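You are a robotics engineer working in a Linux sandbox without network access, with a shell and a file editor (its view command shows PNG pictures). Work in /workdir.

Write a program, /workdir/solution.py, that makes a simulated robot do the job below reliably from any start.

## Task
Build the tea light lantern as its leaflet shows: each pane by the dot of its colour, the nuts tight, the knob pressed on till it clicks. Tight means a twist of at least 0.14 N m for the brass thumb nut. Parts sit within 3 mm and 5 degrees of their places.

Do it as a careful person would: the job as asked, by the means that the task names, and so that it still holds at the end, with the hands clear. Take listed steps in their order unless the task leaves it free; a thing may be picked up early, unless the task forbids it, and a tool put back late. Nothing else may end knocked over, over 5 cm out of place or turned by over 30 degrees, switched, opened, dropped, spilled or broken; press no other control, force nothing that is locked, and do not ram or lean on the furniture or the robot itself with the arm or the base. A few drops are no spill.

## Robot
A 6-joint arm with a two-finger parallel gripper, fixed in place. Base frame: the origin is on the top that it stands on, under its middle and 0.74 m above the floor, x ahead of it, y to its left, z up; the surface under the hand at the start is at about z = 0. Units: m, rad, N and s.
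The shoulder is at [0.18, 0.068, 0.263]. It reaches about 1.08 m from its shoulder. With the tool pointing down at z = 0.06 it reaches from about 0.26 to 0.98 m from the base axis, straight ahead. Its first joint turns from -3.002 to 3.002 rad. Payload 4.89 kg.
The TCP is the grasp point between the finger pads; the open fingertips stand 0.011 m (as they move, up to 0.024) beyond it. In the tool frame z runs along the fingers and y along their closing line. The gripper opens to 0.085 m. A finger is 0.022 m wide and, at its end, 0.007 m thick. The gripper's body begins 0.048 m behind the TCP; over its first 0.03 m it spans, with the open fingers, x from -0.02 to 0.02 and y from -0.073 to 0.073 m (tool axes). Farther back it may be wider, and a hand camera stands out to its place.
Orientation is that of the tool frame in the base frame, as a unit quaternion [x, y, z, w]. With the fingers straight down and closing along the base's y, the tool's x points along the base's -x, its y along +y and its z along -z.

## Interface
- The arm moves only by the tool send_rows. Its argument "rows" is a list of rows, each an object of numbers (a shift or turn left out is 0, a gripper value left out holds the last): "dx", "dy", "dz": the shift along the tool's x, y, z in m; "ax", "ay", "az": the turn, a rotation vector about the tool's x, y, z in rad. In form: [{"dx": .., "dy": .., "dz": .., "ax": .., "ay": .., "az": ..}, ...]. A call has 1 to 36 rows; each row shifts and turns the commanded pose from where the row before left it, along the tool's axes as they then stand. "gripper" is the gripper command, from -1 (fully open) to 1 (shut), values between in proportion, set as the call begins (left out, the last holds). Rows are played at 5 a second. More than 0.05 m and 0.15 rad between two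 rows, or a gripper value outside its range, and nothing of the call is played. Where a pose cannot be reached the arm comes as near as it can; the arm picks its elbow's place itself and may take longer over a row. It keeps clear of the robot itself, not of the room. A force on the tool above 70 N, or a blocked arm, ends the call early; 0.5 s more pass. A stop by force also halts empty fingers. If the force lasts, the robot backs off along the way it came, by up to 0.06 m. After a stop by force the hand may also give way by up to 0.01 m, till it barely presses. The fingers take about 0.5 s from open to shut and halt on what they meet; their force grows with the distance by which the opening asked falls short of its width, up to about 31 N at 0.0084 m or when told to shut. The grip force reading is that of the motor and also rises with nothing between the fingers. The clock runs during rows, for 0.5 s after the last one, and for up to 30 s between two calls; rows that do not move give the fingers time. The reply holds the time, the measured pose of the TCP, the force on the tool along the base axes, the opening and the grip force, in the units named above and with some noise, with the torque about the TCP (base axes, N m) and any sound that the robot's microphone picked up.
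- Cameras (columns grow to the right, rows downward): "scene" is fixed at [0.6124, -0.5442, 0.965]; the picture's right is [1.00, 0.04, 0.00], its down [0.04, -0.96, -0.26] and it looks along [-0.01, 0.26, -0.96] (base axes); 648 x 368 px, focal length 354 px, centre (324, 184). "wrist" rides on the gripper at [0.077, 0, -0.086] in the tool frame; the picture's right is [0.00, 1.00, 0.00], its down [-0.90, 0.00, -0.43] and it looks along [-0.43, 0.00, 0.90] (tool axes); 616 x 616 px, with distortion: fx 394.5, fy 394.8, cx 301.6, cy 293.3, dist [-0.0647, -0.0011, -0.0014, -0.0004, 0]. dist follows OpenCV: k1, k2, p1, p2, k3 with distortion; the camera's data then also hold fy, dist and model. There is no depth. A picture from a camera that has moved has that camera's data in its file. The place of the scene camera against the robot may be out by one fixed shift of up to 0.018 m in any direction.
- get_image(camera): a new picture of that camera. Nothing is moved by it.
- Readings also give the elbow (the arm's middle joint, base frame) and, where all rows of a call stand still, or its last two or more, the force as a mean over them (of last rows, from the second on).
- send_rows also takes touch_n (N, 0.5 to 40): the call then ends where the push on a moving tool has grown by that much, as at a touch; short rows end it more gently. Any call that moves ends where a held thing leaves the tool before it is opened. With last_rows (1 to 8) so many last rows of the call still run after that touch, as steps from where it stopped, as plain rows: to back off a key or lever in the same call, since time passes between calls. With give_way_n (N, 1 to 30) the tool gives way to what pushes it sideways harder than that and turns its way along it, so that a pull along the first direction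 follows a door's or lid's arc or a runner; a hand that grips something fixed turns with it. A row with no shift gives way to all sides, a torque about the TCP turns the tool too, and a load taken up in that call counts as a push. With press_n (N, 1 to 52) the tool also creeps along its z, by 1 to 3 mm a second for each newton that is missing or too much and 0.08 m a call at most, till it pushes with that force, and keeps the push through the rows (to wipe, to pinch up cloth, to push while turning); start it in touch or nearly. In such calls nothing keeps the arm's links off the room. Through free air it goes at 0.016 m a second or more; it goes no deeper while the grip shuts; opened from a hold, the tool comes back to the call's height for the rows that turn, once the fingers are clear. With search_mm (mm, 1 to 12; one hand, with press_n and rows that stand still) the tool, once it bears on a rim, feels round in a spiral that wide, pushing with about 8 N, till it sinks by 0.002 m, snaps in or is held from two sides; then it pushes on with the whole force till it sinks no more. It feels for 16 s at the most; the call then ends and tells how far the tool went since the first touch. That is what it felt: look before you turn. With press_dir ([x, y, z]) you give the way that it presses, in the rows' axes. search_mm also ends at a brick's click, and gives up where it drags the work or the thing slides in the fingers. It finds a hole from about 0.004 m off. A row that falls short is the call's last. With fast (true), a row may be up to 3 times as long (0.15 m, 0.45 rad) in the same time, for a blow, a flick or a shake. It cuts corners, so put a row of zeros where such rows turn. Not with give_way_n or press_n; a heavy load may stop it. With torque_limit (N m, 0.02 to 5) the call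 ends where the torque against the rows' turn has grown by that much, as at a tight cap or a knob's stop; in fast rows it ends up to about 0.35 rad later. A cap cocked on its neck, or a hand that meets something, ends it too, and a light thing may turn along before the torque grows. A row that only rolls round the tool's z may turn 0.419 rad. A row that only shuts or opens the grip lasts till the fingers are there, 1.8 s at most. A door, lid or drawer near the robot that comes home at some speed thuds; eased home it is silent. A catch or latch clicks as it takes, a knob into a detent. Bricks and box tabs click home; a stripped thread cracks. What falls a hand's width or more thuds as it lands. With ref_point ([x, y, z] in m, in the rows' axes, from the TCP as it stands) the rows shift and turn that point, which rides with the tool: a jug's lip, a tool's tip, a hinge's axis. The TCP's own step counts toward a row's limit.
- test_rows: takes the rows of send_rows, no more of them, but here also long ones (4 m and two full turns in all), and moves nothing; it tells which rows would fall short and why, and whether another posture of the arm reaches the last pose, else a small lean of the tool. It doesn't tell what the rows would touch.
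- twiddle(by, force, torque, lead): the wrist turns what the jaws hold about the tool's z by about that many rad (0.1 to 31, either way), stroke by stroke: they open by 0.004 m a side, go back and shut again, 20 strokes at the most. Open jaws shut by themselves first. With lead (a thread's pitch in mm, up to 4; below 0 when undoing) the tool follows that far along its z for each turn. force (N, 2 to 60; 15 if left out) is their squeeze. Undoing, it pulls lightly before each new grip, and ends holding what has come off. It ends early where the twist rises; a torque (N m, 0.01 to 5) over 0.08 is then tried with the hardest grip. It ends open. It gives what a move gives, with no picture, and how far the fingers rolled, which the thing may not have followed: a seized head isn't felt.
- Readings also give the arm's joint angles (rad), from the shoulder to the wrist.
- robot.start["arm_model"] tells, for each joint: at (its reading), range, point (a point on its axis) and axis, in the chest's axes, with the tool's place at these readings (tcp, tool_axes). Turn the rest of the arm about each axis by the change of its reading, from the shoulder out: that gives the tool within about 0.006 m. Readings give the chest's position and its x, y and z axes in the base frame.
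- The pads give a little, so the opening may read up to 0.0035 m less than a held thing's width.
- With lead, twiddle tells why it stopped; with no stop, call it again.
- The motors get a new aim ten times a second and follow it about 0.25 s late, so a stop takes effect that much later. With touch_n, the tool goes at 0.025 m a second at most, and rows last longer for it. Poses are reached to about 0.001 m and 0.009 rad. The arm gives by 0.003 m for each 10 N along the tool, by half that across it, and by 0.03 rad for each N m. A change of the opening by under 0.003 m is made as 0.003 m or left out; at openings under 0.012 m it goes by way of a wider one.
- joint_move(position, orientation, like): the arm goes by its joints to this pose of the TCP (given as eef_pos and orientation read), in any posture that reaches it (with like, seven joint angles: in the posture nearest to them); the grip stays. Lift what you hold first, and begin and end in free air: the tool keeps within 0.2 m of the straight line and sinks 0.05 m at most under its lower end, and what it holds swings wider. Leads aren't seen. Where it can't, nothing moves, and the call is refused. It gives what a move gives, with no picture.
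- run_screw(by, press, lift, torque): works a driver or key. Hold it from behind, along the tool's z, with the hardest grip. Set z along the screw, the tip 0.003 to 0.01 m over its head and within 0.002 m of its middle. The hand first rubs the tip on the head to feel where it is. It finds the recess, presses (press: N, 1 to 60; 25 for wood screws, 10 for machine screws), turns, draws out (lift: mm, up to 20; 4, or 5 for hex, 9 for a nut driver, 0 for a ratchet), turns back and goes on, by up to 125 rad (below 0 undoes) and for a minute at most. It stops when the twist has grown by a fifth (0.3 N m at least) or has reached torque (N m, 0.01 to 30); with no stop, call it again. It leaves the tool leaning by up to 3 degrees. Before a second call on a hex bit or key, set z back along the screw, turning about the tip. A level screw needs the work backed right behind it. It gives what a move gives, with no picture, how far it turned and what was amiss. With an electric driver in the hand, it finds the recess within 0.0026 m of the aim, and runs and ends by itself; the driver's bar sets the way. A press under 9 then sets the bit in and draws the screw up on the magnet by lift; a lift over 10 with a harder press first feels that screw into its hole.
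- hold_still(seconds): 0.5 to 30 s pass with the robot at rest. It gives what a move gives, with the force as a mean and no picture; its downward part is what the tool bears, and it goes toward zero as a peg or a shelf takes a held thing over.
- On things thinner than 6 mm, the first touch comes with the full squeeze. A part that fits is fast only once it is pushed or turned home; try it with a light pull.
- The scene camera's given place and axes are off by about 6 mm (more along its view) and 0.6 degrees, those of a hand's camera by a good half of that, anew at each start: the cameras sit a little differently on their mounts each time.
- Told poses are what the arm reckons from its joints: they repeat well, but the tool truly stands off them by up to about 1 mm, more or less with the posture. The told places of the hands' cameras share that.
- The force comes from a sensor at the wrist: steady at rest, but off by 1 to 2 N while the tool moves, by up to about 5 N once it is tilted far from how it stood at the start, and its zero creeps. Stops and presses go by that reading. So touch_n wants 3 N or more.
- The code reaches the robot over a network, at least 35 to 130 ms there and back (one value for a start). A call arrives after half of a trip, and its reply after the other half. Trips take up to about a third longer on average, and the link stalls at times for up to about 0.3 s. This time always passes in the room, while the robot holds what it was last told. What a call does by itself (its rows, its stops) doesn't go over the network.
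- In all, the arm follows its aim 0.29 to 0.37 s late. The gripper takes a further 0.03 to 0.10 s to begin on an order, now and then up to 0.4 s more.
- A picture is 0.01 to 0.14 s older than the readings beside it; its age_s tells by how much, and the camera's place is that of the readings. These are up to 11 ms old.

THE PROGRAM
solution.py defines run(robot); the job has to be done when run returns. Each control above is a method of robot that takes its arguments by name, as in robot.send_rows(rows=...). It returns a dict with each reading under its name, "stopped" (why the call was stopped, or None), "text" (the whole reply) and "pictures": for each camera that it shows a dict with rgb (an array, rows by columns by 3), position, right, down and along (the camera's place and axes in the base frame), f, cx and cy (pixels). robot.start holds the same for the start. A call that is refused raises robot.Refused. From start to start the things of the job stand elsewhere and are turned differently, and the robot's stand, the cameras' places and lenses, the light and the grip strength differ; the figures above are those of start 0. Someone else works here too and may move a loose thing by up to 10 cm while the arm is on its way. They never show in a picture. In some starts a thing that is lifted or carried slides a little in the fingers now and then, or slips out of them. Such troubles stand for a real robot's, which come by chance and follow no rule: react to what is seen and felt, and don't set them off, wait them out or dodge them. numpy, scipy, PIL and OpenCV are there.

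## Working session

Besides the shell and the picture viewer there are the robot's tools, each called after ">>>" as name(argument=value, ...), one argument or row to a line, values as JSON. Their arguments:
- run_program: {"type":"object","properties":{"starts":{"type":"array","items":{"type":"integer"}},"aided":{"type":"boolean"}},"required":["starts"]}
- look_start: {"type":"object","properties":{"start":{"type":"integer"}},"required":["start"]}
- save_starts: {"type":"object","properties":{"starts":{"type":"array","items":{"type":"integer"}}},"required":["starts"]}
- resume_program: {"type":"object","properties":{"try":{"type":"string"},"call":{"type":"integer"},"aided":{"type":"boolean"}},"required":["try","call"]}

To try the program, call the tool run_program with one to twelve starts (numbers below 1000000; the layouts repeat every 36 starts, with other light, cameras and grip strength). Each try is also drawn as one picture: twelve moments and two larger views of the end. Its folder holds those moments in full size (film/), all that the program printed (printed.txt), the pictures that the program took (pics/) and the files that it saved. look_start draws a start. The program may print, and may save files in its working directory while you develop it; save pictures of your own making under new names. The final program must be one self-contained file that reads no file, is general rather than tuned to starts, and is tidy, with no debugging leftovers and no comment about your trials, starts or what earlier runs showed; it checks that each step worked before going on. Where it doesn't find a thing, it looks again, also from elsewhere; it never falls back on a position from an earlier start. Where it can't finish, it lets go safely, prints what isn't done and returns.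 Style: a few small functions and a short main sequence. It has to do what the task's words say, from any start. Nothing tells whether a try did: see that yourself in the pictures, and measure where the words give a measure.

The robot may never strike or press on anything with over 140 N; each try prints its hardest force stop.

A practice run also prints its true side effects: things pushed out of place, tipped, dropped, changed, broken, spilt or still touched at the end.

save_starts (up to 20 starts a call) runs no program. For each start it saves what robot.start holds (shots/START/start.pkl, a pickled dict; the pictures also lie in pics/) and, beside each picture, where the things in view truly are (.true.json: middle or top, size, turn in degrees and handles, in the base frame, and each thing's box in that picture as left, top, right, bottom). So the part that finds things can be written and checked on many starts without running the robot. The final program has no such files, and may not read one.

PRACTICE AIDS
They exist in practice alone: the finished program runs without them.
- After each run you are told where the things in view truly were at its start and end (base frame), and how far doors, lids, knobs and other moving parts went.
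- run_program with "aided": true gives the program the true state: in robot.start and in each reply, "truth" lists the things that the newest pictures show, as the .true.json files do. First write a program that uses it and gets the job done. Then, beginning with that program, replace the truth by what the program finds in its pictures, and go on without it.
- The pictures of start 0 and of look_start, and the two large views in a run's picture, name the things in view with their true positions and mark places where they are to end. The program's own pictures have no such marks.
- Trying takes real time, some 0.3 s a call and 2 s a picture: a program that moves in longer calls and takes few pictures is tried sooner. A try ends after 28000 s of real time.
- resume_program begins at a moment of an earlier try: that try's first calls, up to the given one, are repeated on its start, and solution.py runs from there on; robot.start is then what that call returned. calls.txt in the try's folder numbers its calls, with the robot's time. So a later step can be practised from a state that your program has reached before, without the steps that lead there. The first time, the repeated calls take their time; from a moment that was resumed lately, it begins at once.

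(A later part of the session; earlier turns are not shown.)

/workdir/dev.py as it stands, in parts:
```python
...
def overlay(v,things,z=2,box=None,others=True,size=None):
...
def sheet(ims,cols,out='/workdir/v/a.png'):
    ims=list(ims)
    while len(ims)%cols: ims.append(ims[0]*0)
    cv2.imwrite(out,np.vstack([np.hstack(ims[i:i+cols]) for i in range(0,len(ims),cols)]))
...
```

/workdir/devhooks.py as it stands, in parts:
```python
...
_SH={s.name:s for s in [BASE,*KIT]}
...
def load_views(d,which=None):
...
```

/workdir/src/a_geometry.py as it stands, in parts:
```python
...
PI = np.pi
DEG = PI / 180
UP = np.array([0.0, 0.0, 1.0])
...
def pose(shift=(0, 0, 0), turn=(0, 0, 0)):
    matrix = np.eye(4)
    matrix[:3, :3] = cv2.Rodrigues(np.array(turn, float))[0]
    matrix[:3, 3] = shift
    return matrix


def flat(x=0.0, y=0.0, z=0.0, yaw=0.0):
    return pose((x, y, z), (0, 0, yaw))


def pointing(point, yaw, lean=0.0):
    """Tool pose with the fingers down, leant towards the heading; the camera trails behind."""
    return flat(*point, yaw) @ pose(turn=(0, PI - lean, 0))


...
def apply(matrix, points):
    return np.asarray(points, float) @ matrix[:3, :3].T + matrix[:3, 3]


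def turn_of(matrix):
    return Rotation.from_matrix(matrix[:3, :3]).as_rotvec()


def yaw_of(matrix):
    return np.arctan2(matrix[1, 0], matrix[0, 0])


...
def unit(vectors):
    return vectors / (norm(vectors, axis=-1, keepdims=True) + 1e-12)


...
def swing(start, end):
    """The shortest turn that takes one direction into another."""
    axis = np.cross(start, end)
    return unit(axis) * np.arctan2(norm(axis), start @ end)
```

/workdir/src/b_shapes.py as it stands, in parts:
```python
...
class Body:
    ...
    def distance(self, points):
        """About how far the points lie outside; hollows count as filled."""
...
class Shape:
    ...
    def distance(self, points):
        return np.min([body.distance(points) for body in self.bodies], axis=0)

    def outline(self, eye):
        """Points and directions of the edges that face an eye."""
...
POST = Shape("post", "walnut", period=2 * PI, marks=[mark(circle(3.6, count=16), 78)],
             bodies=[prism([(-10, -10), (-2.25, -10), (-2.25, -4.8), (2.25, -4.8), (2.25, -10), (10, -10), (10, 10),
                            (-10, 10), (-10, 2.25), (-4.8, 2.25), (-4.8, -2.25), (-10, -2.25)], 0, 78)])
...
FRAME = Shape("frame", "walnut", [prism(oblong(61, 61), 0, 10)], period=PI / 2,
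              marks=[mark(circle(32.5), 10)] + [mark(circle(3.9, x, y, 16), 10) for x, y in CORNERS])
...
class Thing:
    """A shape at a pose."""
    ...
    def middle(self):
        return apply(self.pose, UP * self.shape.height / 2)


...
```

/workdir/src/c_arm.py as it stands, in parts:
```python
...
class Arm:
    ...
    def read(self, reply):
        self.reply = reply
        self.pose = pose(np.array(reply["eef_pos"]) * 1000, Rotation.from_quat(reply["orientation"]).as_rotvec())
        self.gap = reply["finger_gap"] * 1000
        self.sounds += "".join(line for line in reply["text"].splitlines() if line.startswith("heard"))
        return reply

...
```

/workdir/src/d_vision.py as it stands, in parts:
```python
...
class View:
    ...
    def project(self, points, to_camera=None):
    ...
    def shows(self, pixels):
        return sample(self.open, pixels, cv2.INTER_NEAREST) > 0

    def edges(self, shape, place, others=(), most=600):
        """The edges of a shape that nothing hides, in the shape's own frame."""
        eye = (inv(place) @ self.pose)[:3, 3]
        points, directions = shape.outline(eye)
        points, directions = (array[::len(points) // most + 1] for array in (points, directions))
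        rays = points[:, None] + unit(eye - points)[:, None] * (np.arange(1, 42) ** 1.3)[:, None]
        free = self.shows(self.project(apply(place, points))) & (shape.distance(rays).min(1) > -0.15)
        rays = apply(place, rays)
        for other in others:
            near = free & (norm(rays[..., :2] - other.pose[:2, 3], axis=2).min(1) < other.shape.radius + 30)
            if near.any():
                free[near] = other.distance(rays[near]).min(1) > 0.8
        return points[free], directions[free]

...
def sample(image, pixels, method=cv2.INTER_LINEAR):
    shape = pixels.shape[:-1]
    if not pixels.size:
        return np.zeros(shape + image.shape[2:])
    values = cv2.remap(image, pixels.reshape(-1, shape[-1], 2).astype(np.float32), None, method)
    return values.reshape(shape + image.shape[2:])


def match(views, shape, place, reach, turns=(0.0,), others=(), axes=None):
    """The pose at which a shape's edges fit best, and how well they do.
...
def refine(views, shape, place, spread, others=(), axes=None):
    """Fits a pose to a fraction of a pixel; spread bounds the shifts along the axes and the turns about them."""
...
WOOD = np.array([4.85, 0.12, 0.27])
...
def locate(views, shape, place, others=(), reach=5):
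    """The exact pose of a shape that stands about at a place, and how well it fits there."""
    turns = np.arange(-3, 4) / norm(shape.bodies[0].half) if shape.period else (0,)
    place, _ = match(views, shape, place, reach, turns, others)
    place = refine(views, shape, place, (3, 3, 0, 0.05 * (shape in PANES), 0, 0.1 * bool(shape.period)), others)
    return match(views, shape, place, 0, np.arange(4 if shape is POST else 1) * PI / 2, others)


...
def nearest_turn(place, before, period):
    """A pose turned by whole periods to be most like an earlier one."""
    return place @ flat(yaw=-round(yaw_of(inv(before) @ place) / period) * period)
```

View /workdir/v/a.png

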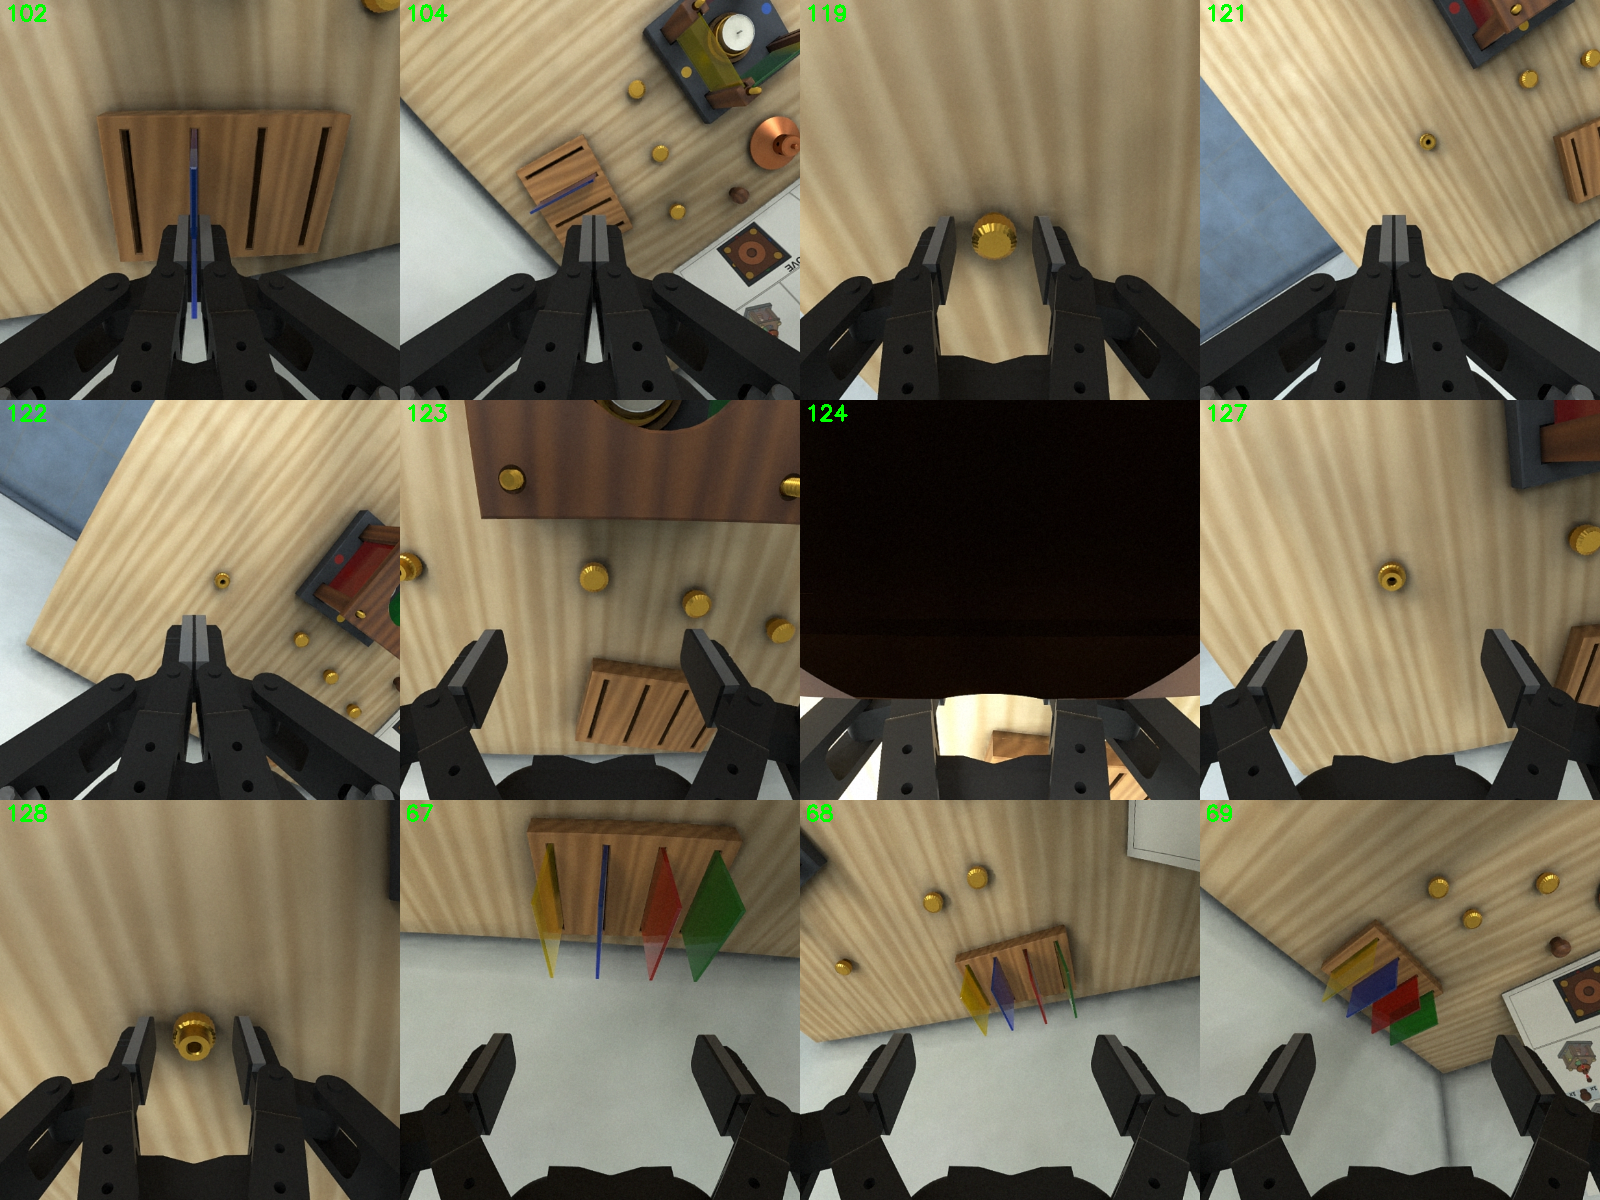

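```bash
cd /workdir && python - <<'E'
from dev import *
vs=load_views('runs/016_start15',[33,34,35,39,40,41])
ims=[]
for v in vs:
    T=[Thing(POST,flat(*(np.array(t['centre'][:2])*1000),0,t['yaw']*DEG)) for t in v.meta['truth'] if 'post' in t['name']]
    t=min(T,key=lambda t:norm(t.pose[:2,3]-v.tool[:2,3]))
    e=min([x for x in v.things if x.shape is POST],key=lambda x:norm(x.pose[:2,3]-v.tool[:2,3]))
    pl,sc=locate([v],POST,e.pose,[],5)
    print(v.number,'true',t.pose[:2,3],yaw_of(t.pose)/DEG,'before',e.pose[:2,3],yaw_of(e.pose)/DEG,'fit',pl[:2,3],yaw_of(pl)/DEG,sc)
    ims.append(overlay(v,[Thing(POST,pl)],box=t,size=500))
sheet(ims,3)
E
```

```text
33 true [ 564. -131.] 130.0 before [ 563.86 -130.25] 128.67559835182038 fit [ 564.36 -128.98] 136.32910907318526 0.5185391128350358
34 true [ 564. -131.] 130.0 before [ 564.36 -128.97] 136.3508578194174 fit [ 563.84 -129.94] 130.24924026514157 0.6436845702352572
35 true [ 565. -129.] 137.0 before [ 563.84 -129.94] 130.24924026514157 fit [ 564.57 -127.84] 50.63224215951176 0.42650932349588844
39 true [ 450. -284.] 157.0 before [ 450.26 -284.22] 157.23131831429188 fit [ 450.51 -283.83] 157.17043379174086 0.5683641633746807
40 true [ 450. -284.] 157.0 before [ 450.51 -283.83] 157.17043379174086 fit [ 450.38 -282.32] 164.59265250060577 0.5584163122221749
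41 true [ 451. -284.] 157.0 before [ 450.38 -282.32] 164.59265250060577 fit [ 450.81 -283.17] 65.82817751934479 0.46467363189488053
```

View /workdir/v/a.png

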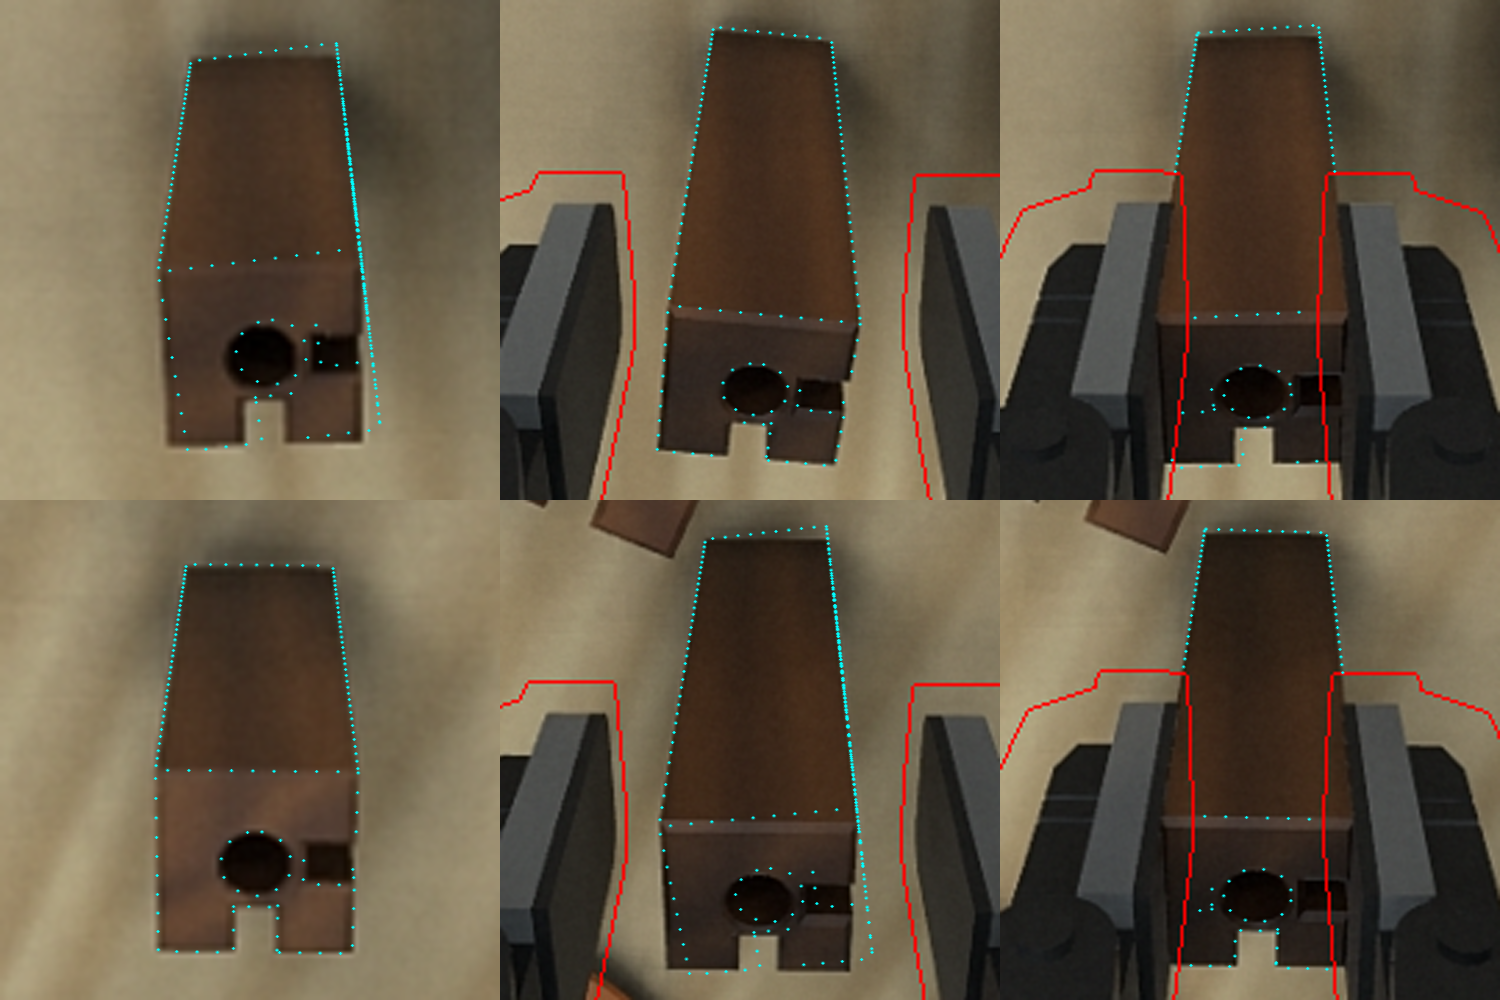

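```bash
cd /workdir && cut -c1-170 runs/016_start5/log.txt | awk '$1>=161 && $1<=282' | grep -E "grasp|seat|set down|TROUBLE"; grep -n hold_still runs/016_start5/calls.txt | head -5;  grep -n hold_still runs/016_start2/calls.txt; awk '$2>=143 && $2<=143.9' runs/016_start2/calls.txt | head -3;  awk '$2>=179.5 && $2<=183' runs/016_start5/calls.txt | head -30; awk '$2>=85 && $2<=117' runs/016_start2/calls.txt | wc -l
```

```text
 161 grasp post [200.6 -396.1 78.0] cost 0.15 posture [-1.55 -0.86 508.3] lean 0.00 way 3
 183 set down post [245.5 -435.6 0.00]
 192 grasp post [245.5 -435.3 78.0] cost 0.22 posture [-1.46 1.19 453.6] lean 0.00 way 3
 196 grasp post [245.8 -435.1 78.0] cost 0.11 posture [-1.45 -0.40 453.7] lean 0.00 way 3
 213 set down post [245.5 -435.6 0.00]
 225 grasp post [244.7 -435.4 78.0] cost 0.21 posture [-1.46 1.08 453.8] lean 0.00 way 3
 229 grasp post [244.1 -435.7 78.0] cost 0.10 posture [-1.46 -0.38 453.9] lean 0.00 way 3
 248 set down post [245.5 -435.6 0.00]
 257 TROUBLE no grasp of the post suits its place
 262 grasp post [244.6 -435.9 78.0] cost 0.11 posture [-1.46 -0.40 453.4] lean 0.00 way 3
 276   seat [48.0 48.0 17.0] 0.00 drop 0
39:39 47.8 s hold_still
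67:67 83.8 s hold_still
97:97 120.8 s hold_still
130:130 162.3 s hold_still
244:244 302.1 s hold_still
37:37 47.6 s hold_still
68:68 86.4 s hold_still
146 180.0 s send_rows
147 180.6 s test_rows
39
```

```bash
cd /workdir && python - <<'E'
p='src/d_vision.py'; s=open(p).read()
s=s.replace('''        points, directions = shape.outline(eye)
        points, directions = (array[::len(points) // most + 1] for array in (points, directions))
''','''        points, directions = shape.outline(eye)
        distances = norm(points - eye, axis=1)
        order = np.argsort(distances)
        cells = self.project(apply(place, points[order])) // (2 * self.focus[0] / distances.mean())
        kept = np.sort(order[np.unique(cells @ (1, 10000), return_index=True)[1]])
        points, directions = (array[kept[::len(kept) // most + 1]] for array in (points, directions))
''')
s=s.replace('''        """The edges of a shape that nothing hides, in the shape's own frame."""''','''        """The edges of a shape that nothing hides, in the shape's own frame; of those that crowd, the nearest."""''')
open(p,'w').write(s)
E
cat > e7.py <<'E'
from dev import *
def tposts(v): return [Thing(POST,flat(*(np.array(t['centre'][:2])*1000),0,t['yaw']*DEG)) for t in v.meta['truth'] if 'post' in t['name'] and t['foot_top_z'][0]<0.003 and t['tilt']<3]
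def notch(v,place):
    out=[]
    for k in range(4):
        P=place@flat(yaw=k*PI/2)
        a=np.array([(x,y,78) for x in (-8.3,-7.3,-6.3) for y in (-1,0,1)]); b=np.array([(x,y,78) for x in (-8,-7,-6) for y in (-6,-4.5,4.5,6)])
        ta,tb=(np.median(sample(v.tones,v.project(apply(P,q))),0) for q in (a,b))
        out.append(norm(ta-tb))
    return np.array(out)
for d in sys.argv[1:]:
    n=len(glob.glob(d+'/view*.pkl'))
    for k in range(7,min(n,70)):
        m=pickle.load(open(d+'/view%03d.pkl'%k,'rb'))
        if m['held']: continue
        near=[t for t in m['truth'] if 'post' in t['name'] and t['foot_top_z'][0]<0.003 and norm(np.array(t['centre'][:2])*1000-m['tool'][:2,3])<25 and m['tool'][2,3]<170]
        if not near: continue
        v=load_views(d,[k])[0]; t=min(tposts(v),key=lambda t:norm(t.pose[:2,3]-v.tool[:2,3]))
        pl,sc=locate([v],POST,t.pose@flat(1.5,-1,0,0.03),[],5); e=yaw_of(inv(t.pose)@pl)/DEG
        pl=nearest_turn(pl,t.pose,PI/2)
        print(d[-8:],k,'gap %.0f'%m['gap'],'yawerr %.1f'%e,(pl-t.pose)[:2,3],np.array([match([v],POST,pl@flat(yaw=j*PI/2),0)[1] for j in range(4)]),notch(v,pl))
E
python e7.py runs/016_start5 runs/016_start15 runs/016_start33
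```

```text
6_start5 31 gap 85 yawerr 0.1 [-0.92 -0.69] [0.65 0.65 0.58 0.6 ] [0.96 0.73 0.15 0.15]
6_start5 32 gap 38 yawerr 0.7 [-0.97 -0.36] [0.62 0.58 0.52 0.52] [0.66 0.51 0.1  0.14]
6_start5 33 gap 20 yawerr -1.0 [-0.63 -0.01] [0.52 0.52 0.37 0.35] [0.82 0.31 0.05 0.19]
6_start5 34 gap 85 yawerr 0.1 [-0.01  0.02] [0.67 0.55 0.52 0.63] [1.05 1.11 0.13 0.11]
6_start5 35 gap 85 yawerr 0.2 [-0.16 -0.1 ] [0.65 0.63 0.56 0.58] [0.96 0.79 0.12 0.12]
6_start5 36 gap 38 yawerr 90.2 [-0.09  0.14] [0.57 0.58 0.5  0.47] [0.85 0.5  0.11 0.11]
6_start5 37 gap 20 yawerr -0.6 [-0.72 -0.09] [0.51 0.48 0.34 0.3 ] [0.87 0.28 0.07 0.17]
6_start5 38 gap 85 yawerr -1.0 [-0.78 -0.71] [0.65 0.57 0.55 0.61] [1.11 1.26 0.14 0.14]
6_start5 39 gap 85 yawerr -0.6 [-0.85 -0.84] [0.64 0.62 0.53 0.56] [0.98 0.75 0.13 0.13]
6_start5 40 gap 38 yawerr 89.6 [-0.56 -0.84] [0.53 0.53 0.48 0.5 ] [0.74 0.61 0.09 0.13]
6_start5 41 gap 20 yawerr 0.4 [-0.66 -1.05] [0.49 0.48 0.29 0.34] [0.7  0.3  0.06 0.14]
6_start5 44 gap 85 yawerr -0.4 [-0.65 -0.6 ] [0.64 0.61 0.52 0.58] [1.06 0.82 0.12 0.14]
6_start5 45 gap 38 yawerr -0.7 [-0.55 -0.95] [0.58 0.55 0.48 0.5 ] [0.68 0.51 0.09 0.11]
6_start5 46 gap 20 yawerr 87.0 [ 0.06 -1.75] [0.42 0.43 0.22 0.29] [0.41 0.24 0.11 0.16]
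6_start5 50 gap 85 yawerr -0.1 [-1.22 -0.25] [0.64 0.46 0.45 0.6 ] [0.59 1.32 0.1  0.12]
6_start5 51 gap 38 yawerr -0.2 [-0.85 -0.23] [0.57 0.42 0.35 0.51] [0.97 0.99 0.08 0.13]
6_start5 52 gap 20 yawerr 1.4 [-0.1  -0.37] [0.43 0.27 0.28 0.39] [1.25 1.11 0.05 0.1 ]
6_start5 56 gap 85 yawerr -0.3 [-1.35 -0.52] [0.7  0.68 0.55 0.6 ] [1.58 1.33 0.06 0.01]
6_start5 57 gap 38 yawerr 90.1 [-0.63 -0.83] [0.53 0.56 0.48 0.53] [1.27 0.62 0.05 0.03]
6_start5 58 gap 20 yawerr 1.8 [-0.76 -0.52] [0.47 0.47 0.34 0.39] [1.3  0.38 0.14 0.05]
6_start5 62 gap 85 yawerr -0.5 [-1.25 -0.54] [0.6  0.56 0.52 0.58] [0.87 1.17 0.04 0.1 ]
6_start5 63 gap 85 yawerr -0.5 [-1.33 -0.51] [0.65 0.54 0.53 0.59] [0.92 1.14 0.03 0.07]
6_start5 64 gap 85 yawerr -0.6 [-1.18 -0.42] [0.65 0.55 0.54 0.59] [0.89 1.16 0.04 0.08]
6_start5 65 gap 38 yawerr -0.3 [-1.11 -0.19] [0.54 0.45 0.45 0.51] [0.8  0.95 0.02 0.08]
6_start5 66 gap 20 yawerr -1.8 [-1.11 -0.33] [0.45 0.3  0.33 0.44] [0.66 1.   0.08 0.14]
_start15 33 gap 85 yawerr 0.5 [-0.01  1.09] [0.64 0.45 0.44 0.59] [0.66 1.4  0.09 0.14]
_start15 34 gap 38 yawerr 0.3 [-0.15  1.06] [0.58 0.41 0.38 0.56] [0.96 0.96 0.09 0.07]
_start15 35 gap 20 yawerr -3.8 [-0.88  0.1 ] [0.37 0.2  0.19 0.32] [1.33 0.96 0.05 0.09]
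_start15 39 gap 85 yawerr 0.2 [0.52 0.17] [0.68 0.45 0.48 0.64] [0.51 1.17 0.07 0.06]
_start15 40 gap 38 yawerr 0.0 [0.48 0.42] [0.58 0.41 0.4  0.55] [1.05 0.93 0.05 0.06]
_start15 41 gap 20 yawerr -90.2 [-0.22  0.97] [0.39 0.27 0.24 0.44] [1.31 0.85 0.05 0.09]
_start33 42 gap 85 yawerr 0.7 [-0.55  0.02] [0.67 0.6  0.58 0.54] [0.87 1.19 0.04 0.08]
_start33 43 gap 38 yawerr 0.7 [-0.24 -0.07] [0.6  0.53 0.53 0.56] [0.64 1.07 0.03 0.08]
_start33 44 gap 20 yawerr 1.3 [ 0.14 -0.21] [0.48 0.36 0.31 0.46] [0.47 1.18 0.08 0.15]
_start33 48 gap 85 yawerr 0.9 [ 0.23 -0.31] [0.61 0.6  0.49 0.55] [1.13 0.99 0.06 0.06]
_start33 49 gap 38 yawerr 90.6 [0.28 0.08] [0.58 0.58 0.48 0.54] [0.9  0.54 0.05 0.05]
_start33 50 gap 20 yawerr 2.6 [-0.55 -0.06] [0.5  0.5  0.33 0.34] [1.09 0.37 0.04 0.09]
_start33 54 gap 85 yawerr 0.4 [-0.31  0.07] [0.66 0.64 0.43 0.48] [1.43 0.55 0.11 0.1 ]
_start33 55 gap 38 yawerr 0.5 [-0.37  0.36] [0.57 0.57 0.38 0.42] [1.28 0.89 0.08 0.06]
_start33 56 gap 20 yawerr 3.9 [-0.13  0.13] [0.43 0.35 0.23 0.21] [1.05 1.06 0.08 0.07]
_start33 60 gap 85 yawerr -0.3 [-1.14 -0.44] [0.66 0.58 0.58 0.63] [0.79 0.91 0.14 0.15]
_start33 61 gap 38 yawerr -90.0 [-1.16 -0.34] [0.55 0.49 0.51 0.59] [0.5  0.73 0.08 0.11]
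_start33 62 gap 20 yawerr -0.4 [-0.91 -1.11] [0.47 0.36 0.38 0.47] [0.42 0.92 0.18 0.06]
```

```bash
cd /workdir && cat > e8.py <<'E'
from dev import *
import collections
R=collections.defaultdict(list)
for d in sys.argv[1:]:
    n=len(glob.glob(d+'/view*.pkl'))
    for k in range(7,n):
        m=pickle.load(open(d+'/view%03d.pkl'%k,'rb'))
        if m['held']: continue
        ps=[t for t in m['truth'] if t['name'].endswith(' pane') and t['foot_top_z'][0]<0.01]
        if not ps or min(norm(np.array(t['centre'][:2])*1000-m['tool'][:2,3]) for t in ps)>260: continue
        v=load_views(d,[k])[0]
        T=[Thing(_SH[t['name']],flat(*(np.array(t['centre'][:2])*1000),6,t['yaw']*DEG)) for t in ps]
        for t in T:
            pts=apply(t.pose,[(x,0,z) for x in np.linspace(-32,32,9) for z in (25,35,45,55,63)])
            eye=v.pose[:3,3]; px=v.project(pts); ok=v.shows(px)
            rays=pts[:,None]+unit(eye-pts)[:,None]*np.arange(2,120,1.0)[:,None]
            for o in T:
                if o is not t: ok&=o.distance(rays).min(1)>2
            ang=abs(unit(eye-t.middle())@t.pose[:3,1])
            if ok.sum()<15 or ang<0.12: continue
            c=np.median(sample(v.tones,px[ok])[:,1:],0)+WOOD[1:]
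            R[t.shape.name].append((np.degrees(np.arctan2(c[1],c[0])),norm(c),ang))
for n,a in R.items():
    a=np.array(a); print(n,len(a),'hue',np.percentile(a[:,0]%360 if 'red' not in n else a[:,0],[0,3,25,50,75,97,100]),'sat',np.percentile(a[:,1],[0,3,50,100]))
E
sed -i 's/^from dev import \*/from dev import *\nfrom dev import _SH/' e8.py; python e8.py runs/016_start5 runs/016_start15 runs/016_start33 runs/016_start2; python -c "
import numpy as np; print(np.degrees(np.arctan2(.27,.12)))"
```

```text
red pane 21 hue [17.89 18.07 19.92 33.95 43.63 46.46 46.81] sat [0.76 0.77 0.97 1.53]
yellow pane 30 hue [72.79 73.08 75.09 77.25 83.56 84.54 84.68] sat [0.91 0.94 1.32 2.63]
green pane 22 hue [ 82.72  91.97 113.19 115.04 128.22 129.57 130.74] sat [0.48 0.56 1.02 1.53]
blue pane 35 hue [  5.08 256.98 266.8  269.55 308.36 332.58 347.23] sat [0.21 0.22 0.55 0.75]
66.03751102542182
```

```bash
cd /workdir && cat > e9.py <<'E'
from dev import *
from dev import _SH
for d in sys.argv[2:]:
    n=len(glob.glob(d+'/view*.pkl')); M=[pickle.load(open(d+'/view%03d.pkl'%k,'rb')) for k in range(1,n+1)]
    for k in range(7,n):
        m=M[k]
        if not m['held'] or sys.argv[1] not in m['held']: continue
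        first=not M[k-1]['held']
        if not first and M[k-2]['held']: continue
        sh=_SH[m['held']]
        for v in load_views(d,[k,k+1] if first else [k+1]):
            ax=v.tool@pose((0,0,12))
            h=m['hold'] if first else hold0; hold0=h
            nrm=h[:3,:3].T@(0,1,0); w=np.round(nrm) if sh.period else unit(nrm*(1,1,0)); g=(0,0,12)
            h=pose(g)@pose(turn=swing(h[:3,:3]@w,np.array([0,1.,0])))@inv(pose(g))@h
            if sh is not FRAME: h[1,3]=0
            pl=refine([v],sh,v.tool@h,(2,2,2,.05,.05,.05),axes=ax); ch=inv(ax)@pl@inv(v.tool@h)@ax
            tr=[t for t in v.meta['truth'] if sh.name in t['name']]; c=apply(v.tool@h,UP*sh.height/2); t=min(tr,key=lambda t:norm(np.array(t['centre'])*1000-c))
            print(d[-7:],v.number,sh.name,'held' if v.meta['held'] else 'TABLE','fit',ch[:3,3],turn_of(ch)/DEG,'score %.2f'%match([v],sh,pl,0)[1],'truth',v.tool[:3,:3].T@(np.array(t['centre'])*1000-c),t['tilt'])
E
python e9.py post runs/016_start33 runs/016_start5 | tail -32; python e9.py pane runs/016_start5;  python e9.py frame runs/016_start5
```

```text
start33 44 post TABLE fit [-0.37  0.09  0.4 ] [ 0.16 -0.25 -0.48] score 0.50 truth [ 0.26 -0.01 -0.  ] 0
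start33 45 post held fit [0.58 0.15 0.4 ] [ 0.23 -1.84  0.26] score 0.48 truth [-0.37  0.62  0.73] 1
start33 46 post held fit [0.58 0.15 0.41] [ 0.21 -1.81  0.19] score 0.48 truth [-0.38  0.3   0.56] 1
start33 50 post TABLE fit [-0.14  0.27  0.24] [ 0.01 -0.32 -0.4 ] score 0.52 truth [-0.41  0.24 -0.  ] 0
start33 51 post held fit [-0.22 -0.11  1.01] [-0.09 -0.49  0.73] score 0.43 truth [ 0.68 -0.3   0.25] 2
start33 52 post held fit [-0.47 -0.    0.77] [0.07 0.25 0.88] score 0.40 truth [ 0.85 -0.01  0.34] 2
start33 56 post TABLE fit [-0.13  0.07  0.24] [ 0.14 -0.34 -0.03] score 0.44 truth [-0.13  0.64 -0.  ] 0
start33 57 post held fit [-0.28  0.09  0.35] [ 0.21 -0.18  0.31] score 0.36 truth [ 0.39 -0.72 -0.29] 0
start33 58 post held fit [-0.41  0.1   0.51] [ 0.12 -0.16 -0.08] score 0.40 truth [ 0.09  0.04 -0.47] 0
start33 62 post TABLE fit [-0.3   0.11  0.24] [-0.51 -0.38 -0.52] score 0.51 truth [-0.27  1.61 -0.  ] 0
start33 63 post held fit [-0.41  0.14  0.38] [-0.42 -0.36 -0.57] score 0.47 truth [-0.2   0.53  0.03] 1
start33 64 post held fit [-0.58  0.07  0.54] [-0.43 -0.31 -0.13] score 0.52 truth [-0.83 -0.17  0.03] 1
_start5 46 post TABLE fit [-0.94 -0.35  1.2 ] [-0.36 -0.07  0.04] score 0.50 truth [0.56 0.25 0.  ] 0
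_start5 47 post held fit [-0.99 -0.01  1.25] [ 0.13 -0.09  0.61] score 0.48 truth [ 0.5  -0.59  0.52] 1
_start5 48 post held fit [-0.83 -0.11  1.03] [-0.21 -0.19 -0.52] score 0.53 truth [ 0.1  -1.03  0.61] 1
_start5 52 post TABLE fit [-0.44 -0.03  0.55] [ 0.51 -0.2   0.33] score 0.40 truth [0.37 0.09 0.  ] 1
_start5 53 post held fit [ 0.33  0.22 -0.86] [ 0.12  0.53 -2.33] score 0.11 truth [0.3  0.66 9.62] 2
_start5 54 post held fit [-0.36 -0.16 -0.38] [-0.07  1.43 -0.59] score 0.15 truth [-0.22  0.71  9.32] 1
_start5 58 post TABLE fit [-0.81 -0.25  1.23] [ 0.25 -0.28 -0.28] score 0.49 truth [ 0.95 -0.68 -0.  ] 0
_start5 59 post held fit [-0.51 -0.37  0.98] [ 0.13 -0.57 -0.17] score 0.43 truth [-0.8   0.38  0.22] 0
_start5 60 post held fit [-0.52 -0.04  0.92] [ 0.49 -0.47 -0.35] score 0.53 truth [-0.7   0.53  0.61] 0
_start5 66 post TABLE fit [-0.74  0.07  1.  ] [ 0.29 -0.17  0.58] score 0.49 truth [-0.28  0.85 -0.03] 0
_start5 67 post held fit [-1.3  -0.01  1.87] [0.22 1.04 0.42] score 0.47 truth [-0.8   1.13  0.19] 0
_start5 68 post held fit [-0.62 -0.03  0.84] [ 0.18 -0.18  0.72] score 0.50 truth [ 0.04  0.24 -0.03] 0
_start5 72 red pane TABLE fit [-0.65  1.23  0.76] [-0.11  0.12 -1.71] score 0.52 truth [ 0.61  0.   -0.04] 3
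_start5 73 red pane held fit [ 0.43 -0.23  0.24] [-0.03 -0.14  0.43] score 0.48 truth [0.7  0.02 0.42] 0
_start5 74 red pane held fit [ 0.41 -0.19  0.61] [-0.01  2.22  0.38] score 0.46 truth [0.78 0.52 0.44] 0
_start5 82 yellow pane TABLE fit [ 0.44 -0.08 -2.08] [ 0.07 -1.08  0.3 ] score 0.44 truth [ 0.51 -0.29 -0.08] 1
_start5 83 yellow pane held fit [ 0.6  -0.09 -0.57] [-0.04 -0.29  0.24] score 0.53 truth [-0.64  0.81 -0.21] 0
_start5 84 yellow pane held fit [ 0.55 -0.09 -0.96] [-0.03 -0.21  0.23] score 0.53 truth [-0.61 -0.03  0.49] 0
_start5 96 green pane TABLE fit [ 1.74 -0.52  0.69] [0.13 3.82 0.77] score 0.50 truth [ 0.55 -0.13  0.03] 4
_start5 97 green pane held fit [ 0.32 -0.07  0.16] [-0.04  0.45  0.21] score 0.50 truth [ 0.75 -0.04  0.24] 0
_start5 98 green pane held fit [ 0.54 -0.15 -0.11] [-0.04  0.78  0.35] score 0.48 truth [-0.05  0.75  0.49] 2
_start5 107 blue pane TABLE fit [-0.63 -0.31  0.92] [0.09 0.46 0.39] score 0.54 truth [-0.17 -0.32 -0.08] 6
_start5 108 blue pane held fit [-0.04 -0.17 -0.27] [-0.    0.87  0.36] score 0.49 truth [0.05 0.16 0.24] 0
_start5 109 blue pane held fit [-0.13 -0.16 -0.19] [0.   0.7  0.33] score 0.48 truth [0.25 0.47 0.53] 0
_start5 113 frame TABLE fit [-0.03  0.13 -0.43] [ 0.88 -0.35  0.39] score 0.34 truth [-0.56  0.81 -0.01] 0
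_start5 114 frame held fit [ 0.36  0.31 -1.15] [1.3  0.04 0.43] score 0.34 truth [-0.9   0.45 -0.52] 0
_start5 115 frame held fit [ 0.02  0.27 -1.06] [1.19 0.23 0.47] score 0.33 truth [-1.18  0.08  0.2 ] 1
```

```bash
cd /workdir && python - <<'E'
from dev import *
from dev import _SH
ims=[]
for d,ks in (('runs/016_start33',(50,51,44,45)),('runs/016_start5',(52,53,113,114))):
  vs=load_views(d,ks); vs={v.number:v for v in vs}
  for a,b in (ks[:2],ks[2:]):
    m=vs[b].meta; sh=_SH[m['held']]
    for v in (vs[a],vs[b]):
        t=Thing(sh,v.tool@m['hold']); ims.append(overlay(v,[t],box=t,size=400))
        print(v.number,turn_of(inv(pointing((0,0,0),yaw_of(v.tool)+PI))@v.tool)/DEG)
sheet(ims,4)
E
```

```text
50 [ 0.42 -0.13  0.  ]
51 [-0.15 -0.1  -0.  ]
44 [ 0.17 -0.1   0.  ]
45 [ 0.11 -0.2   0.  ]
52 [ 0.22  0.07 -0.  ]
53 [ 0.1   0.67 -0.  ]
113 [ 0.02 -0.23  0.  ]
114 [-0.2  -0.54 -0.  ]
```

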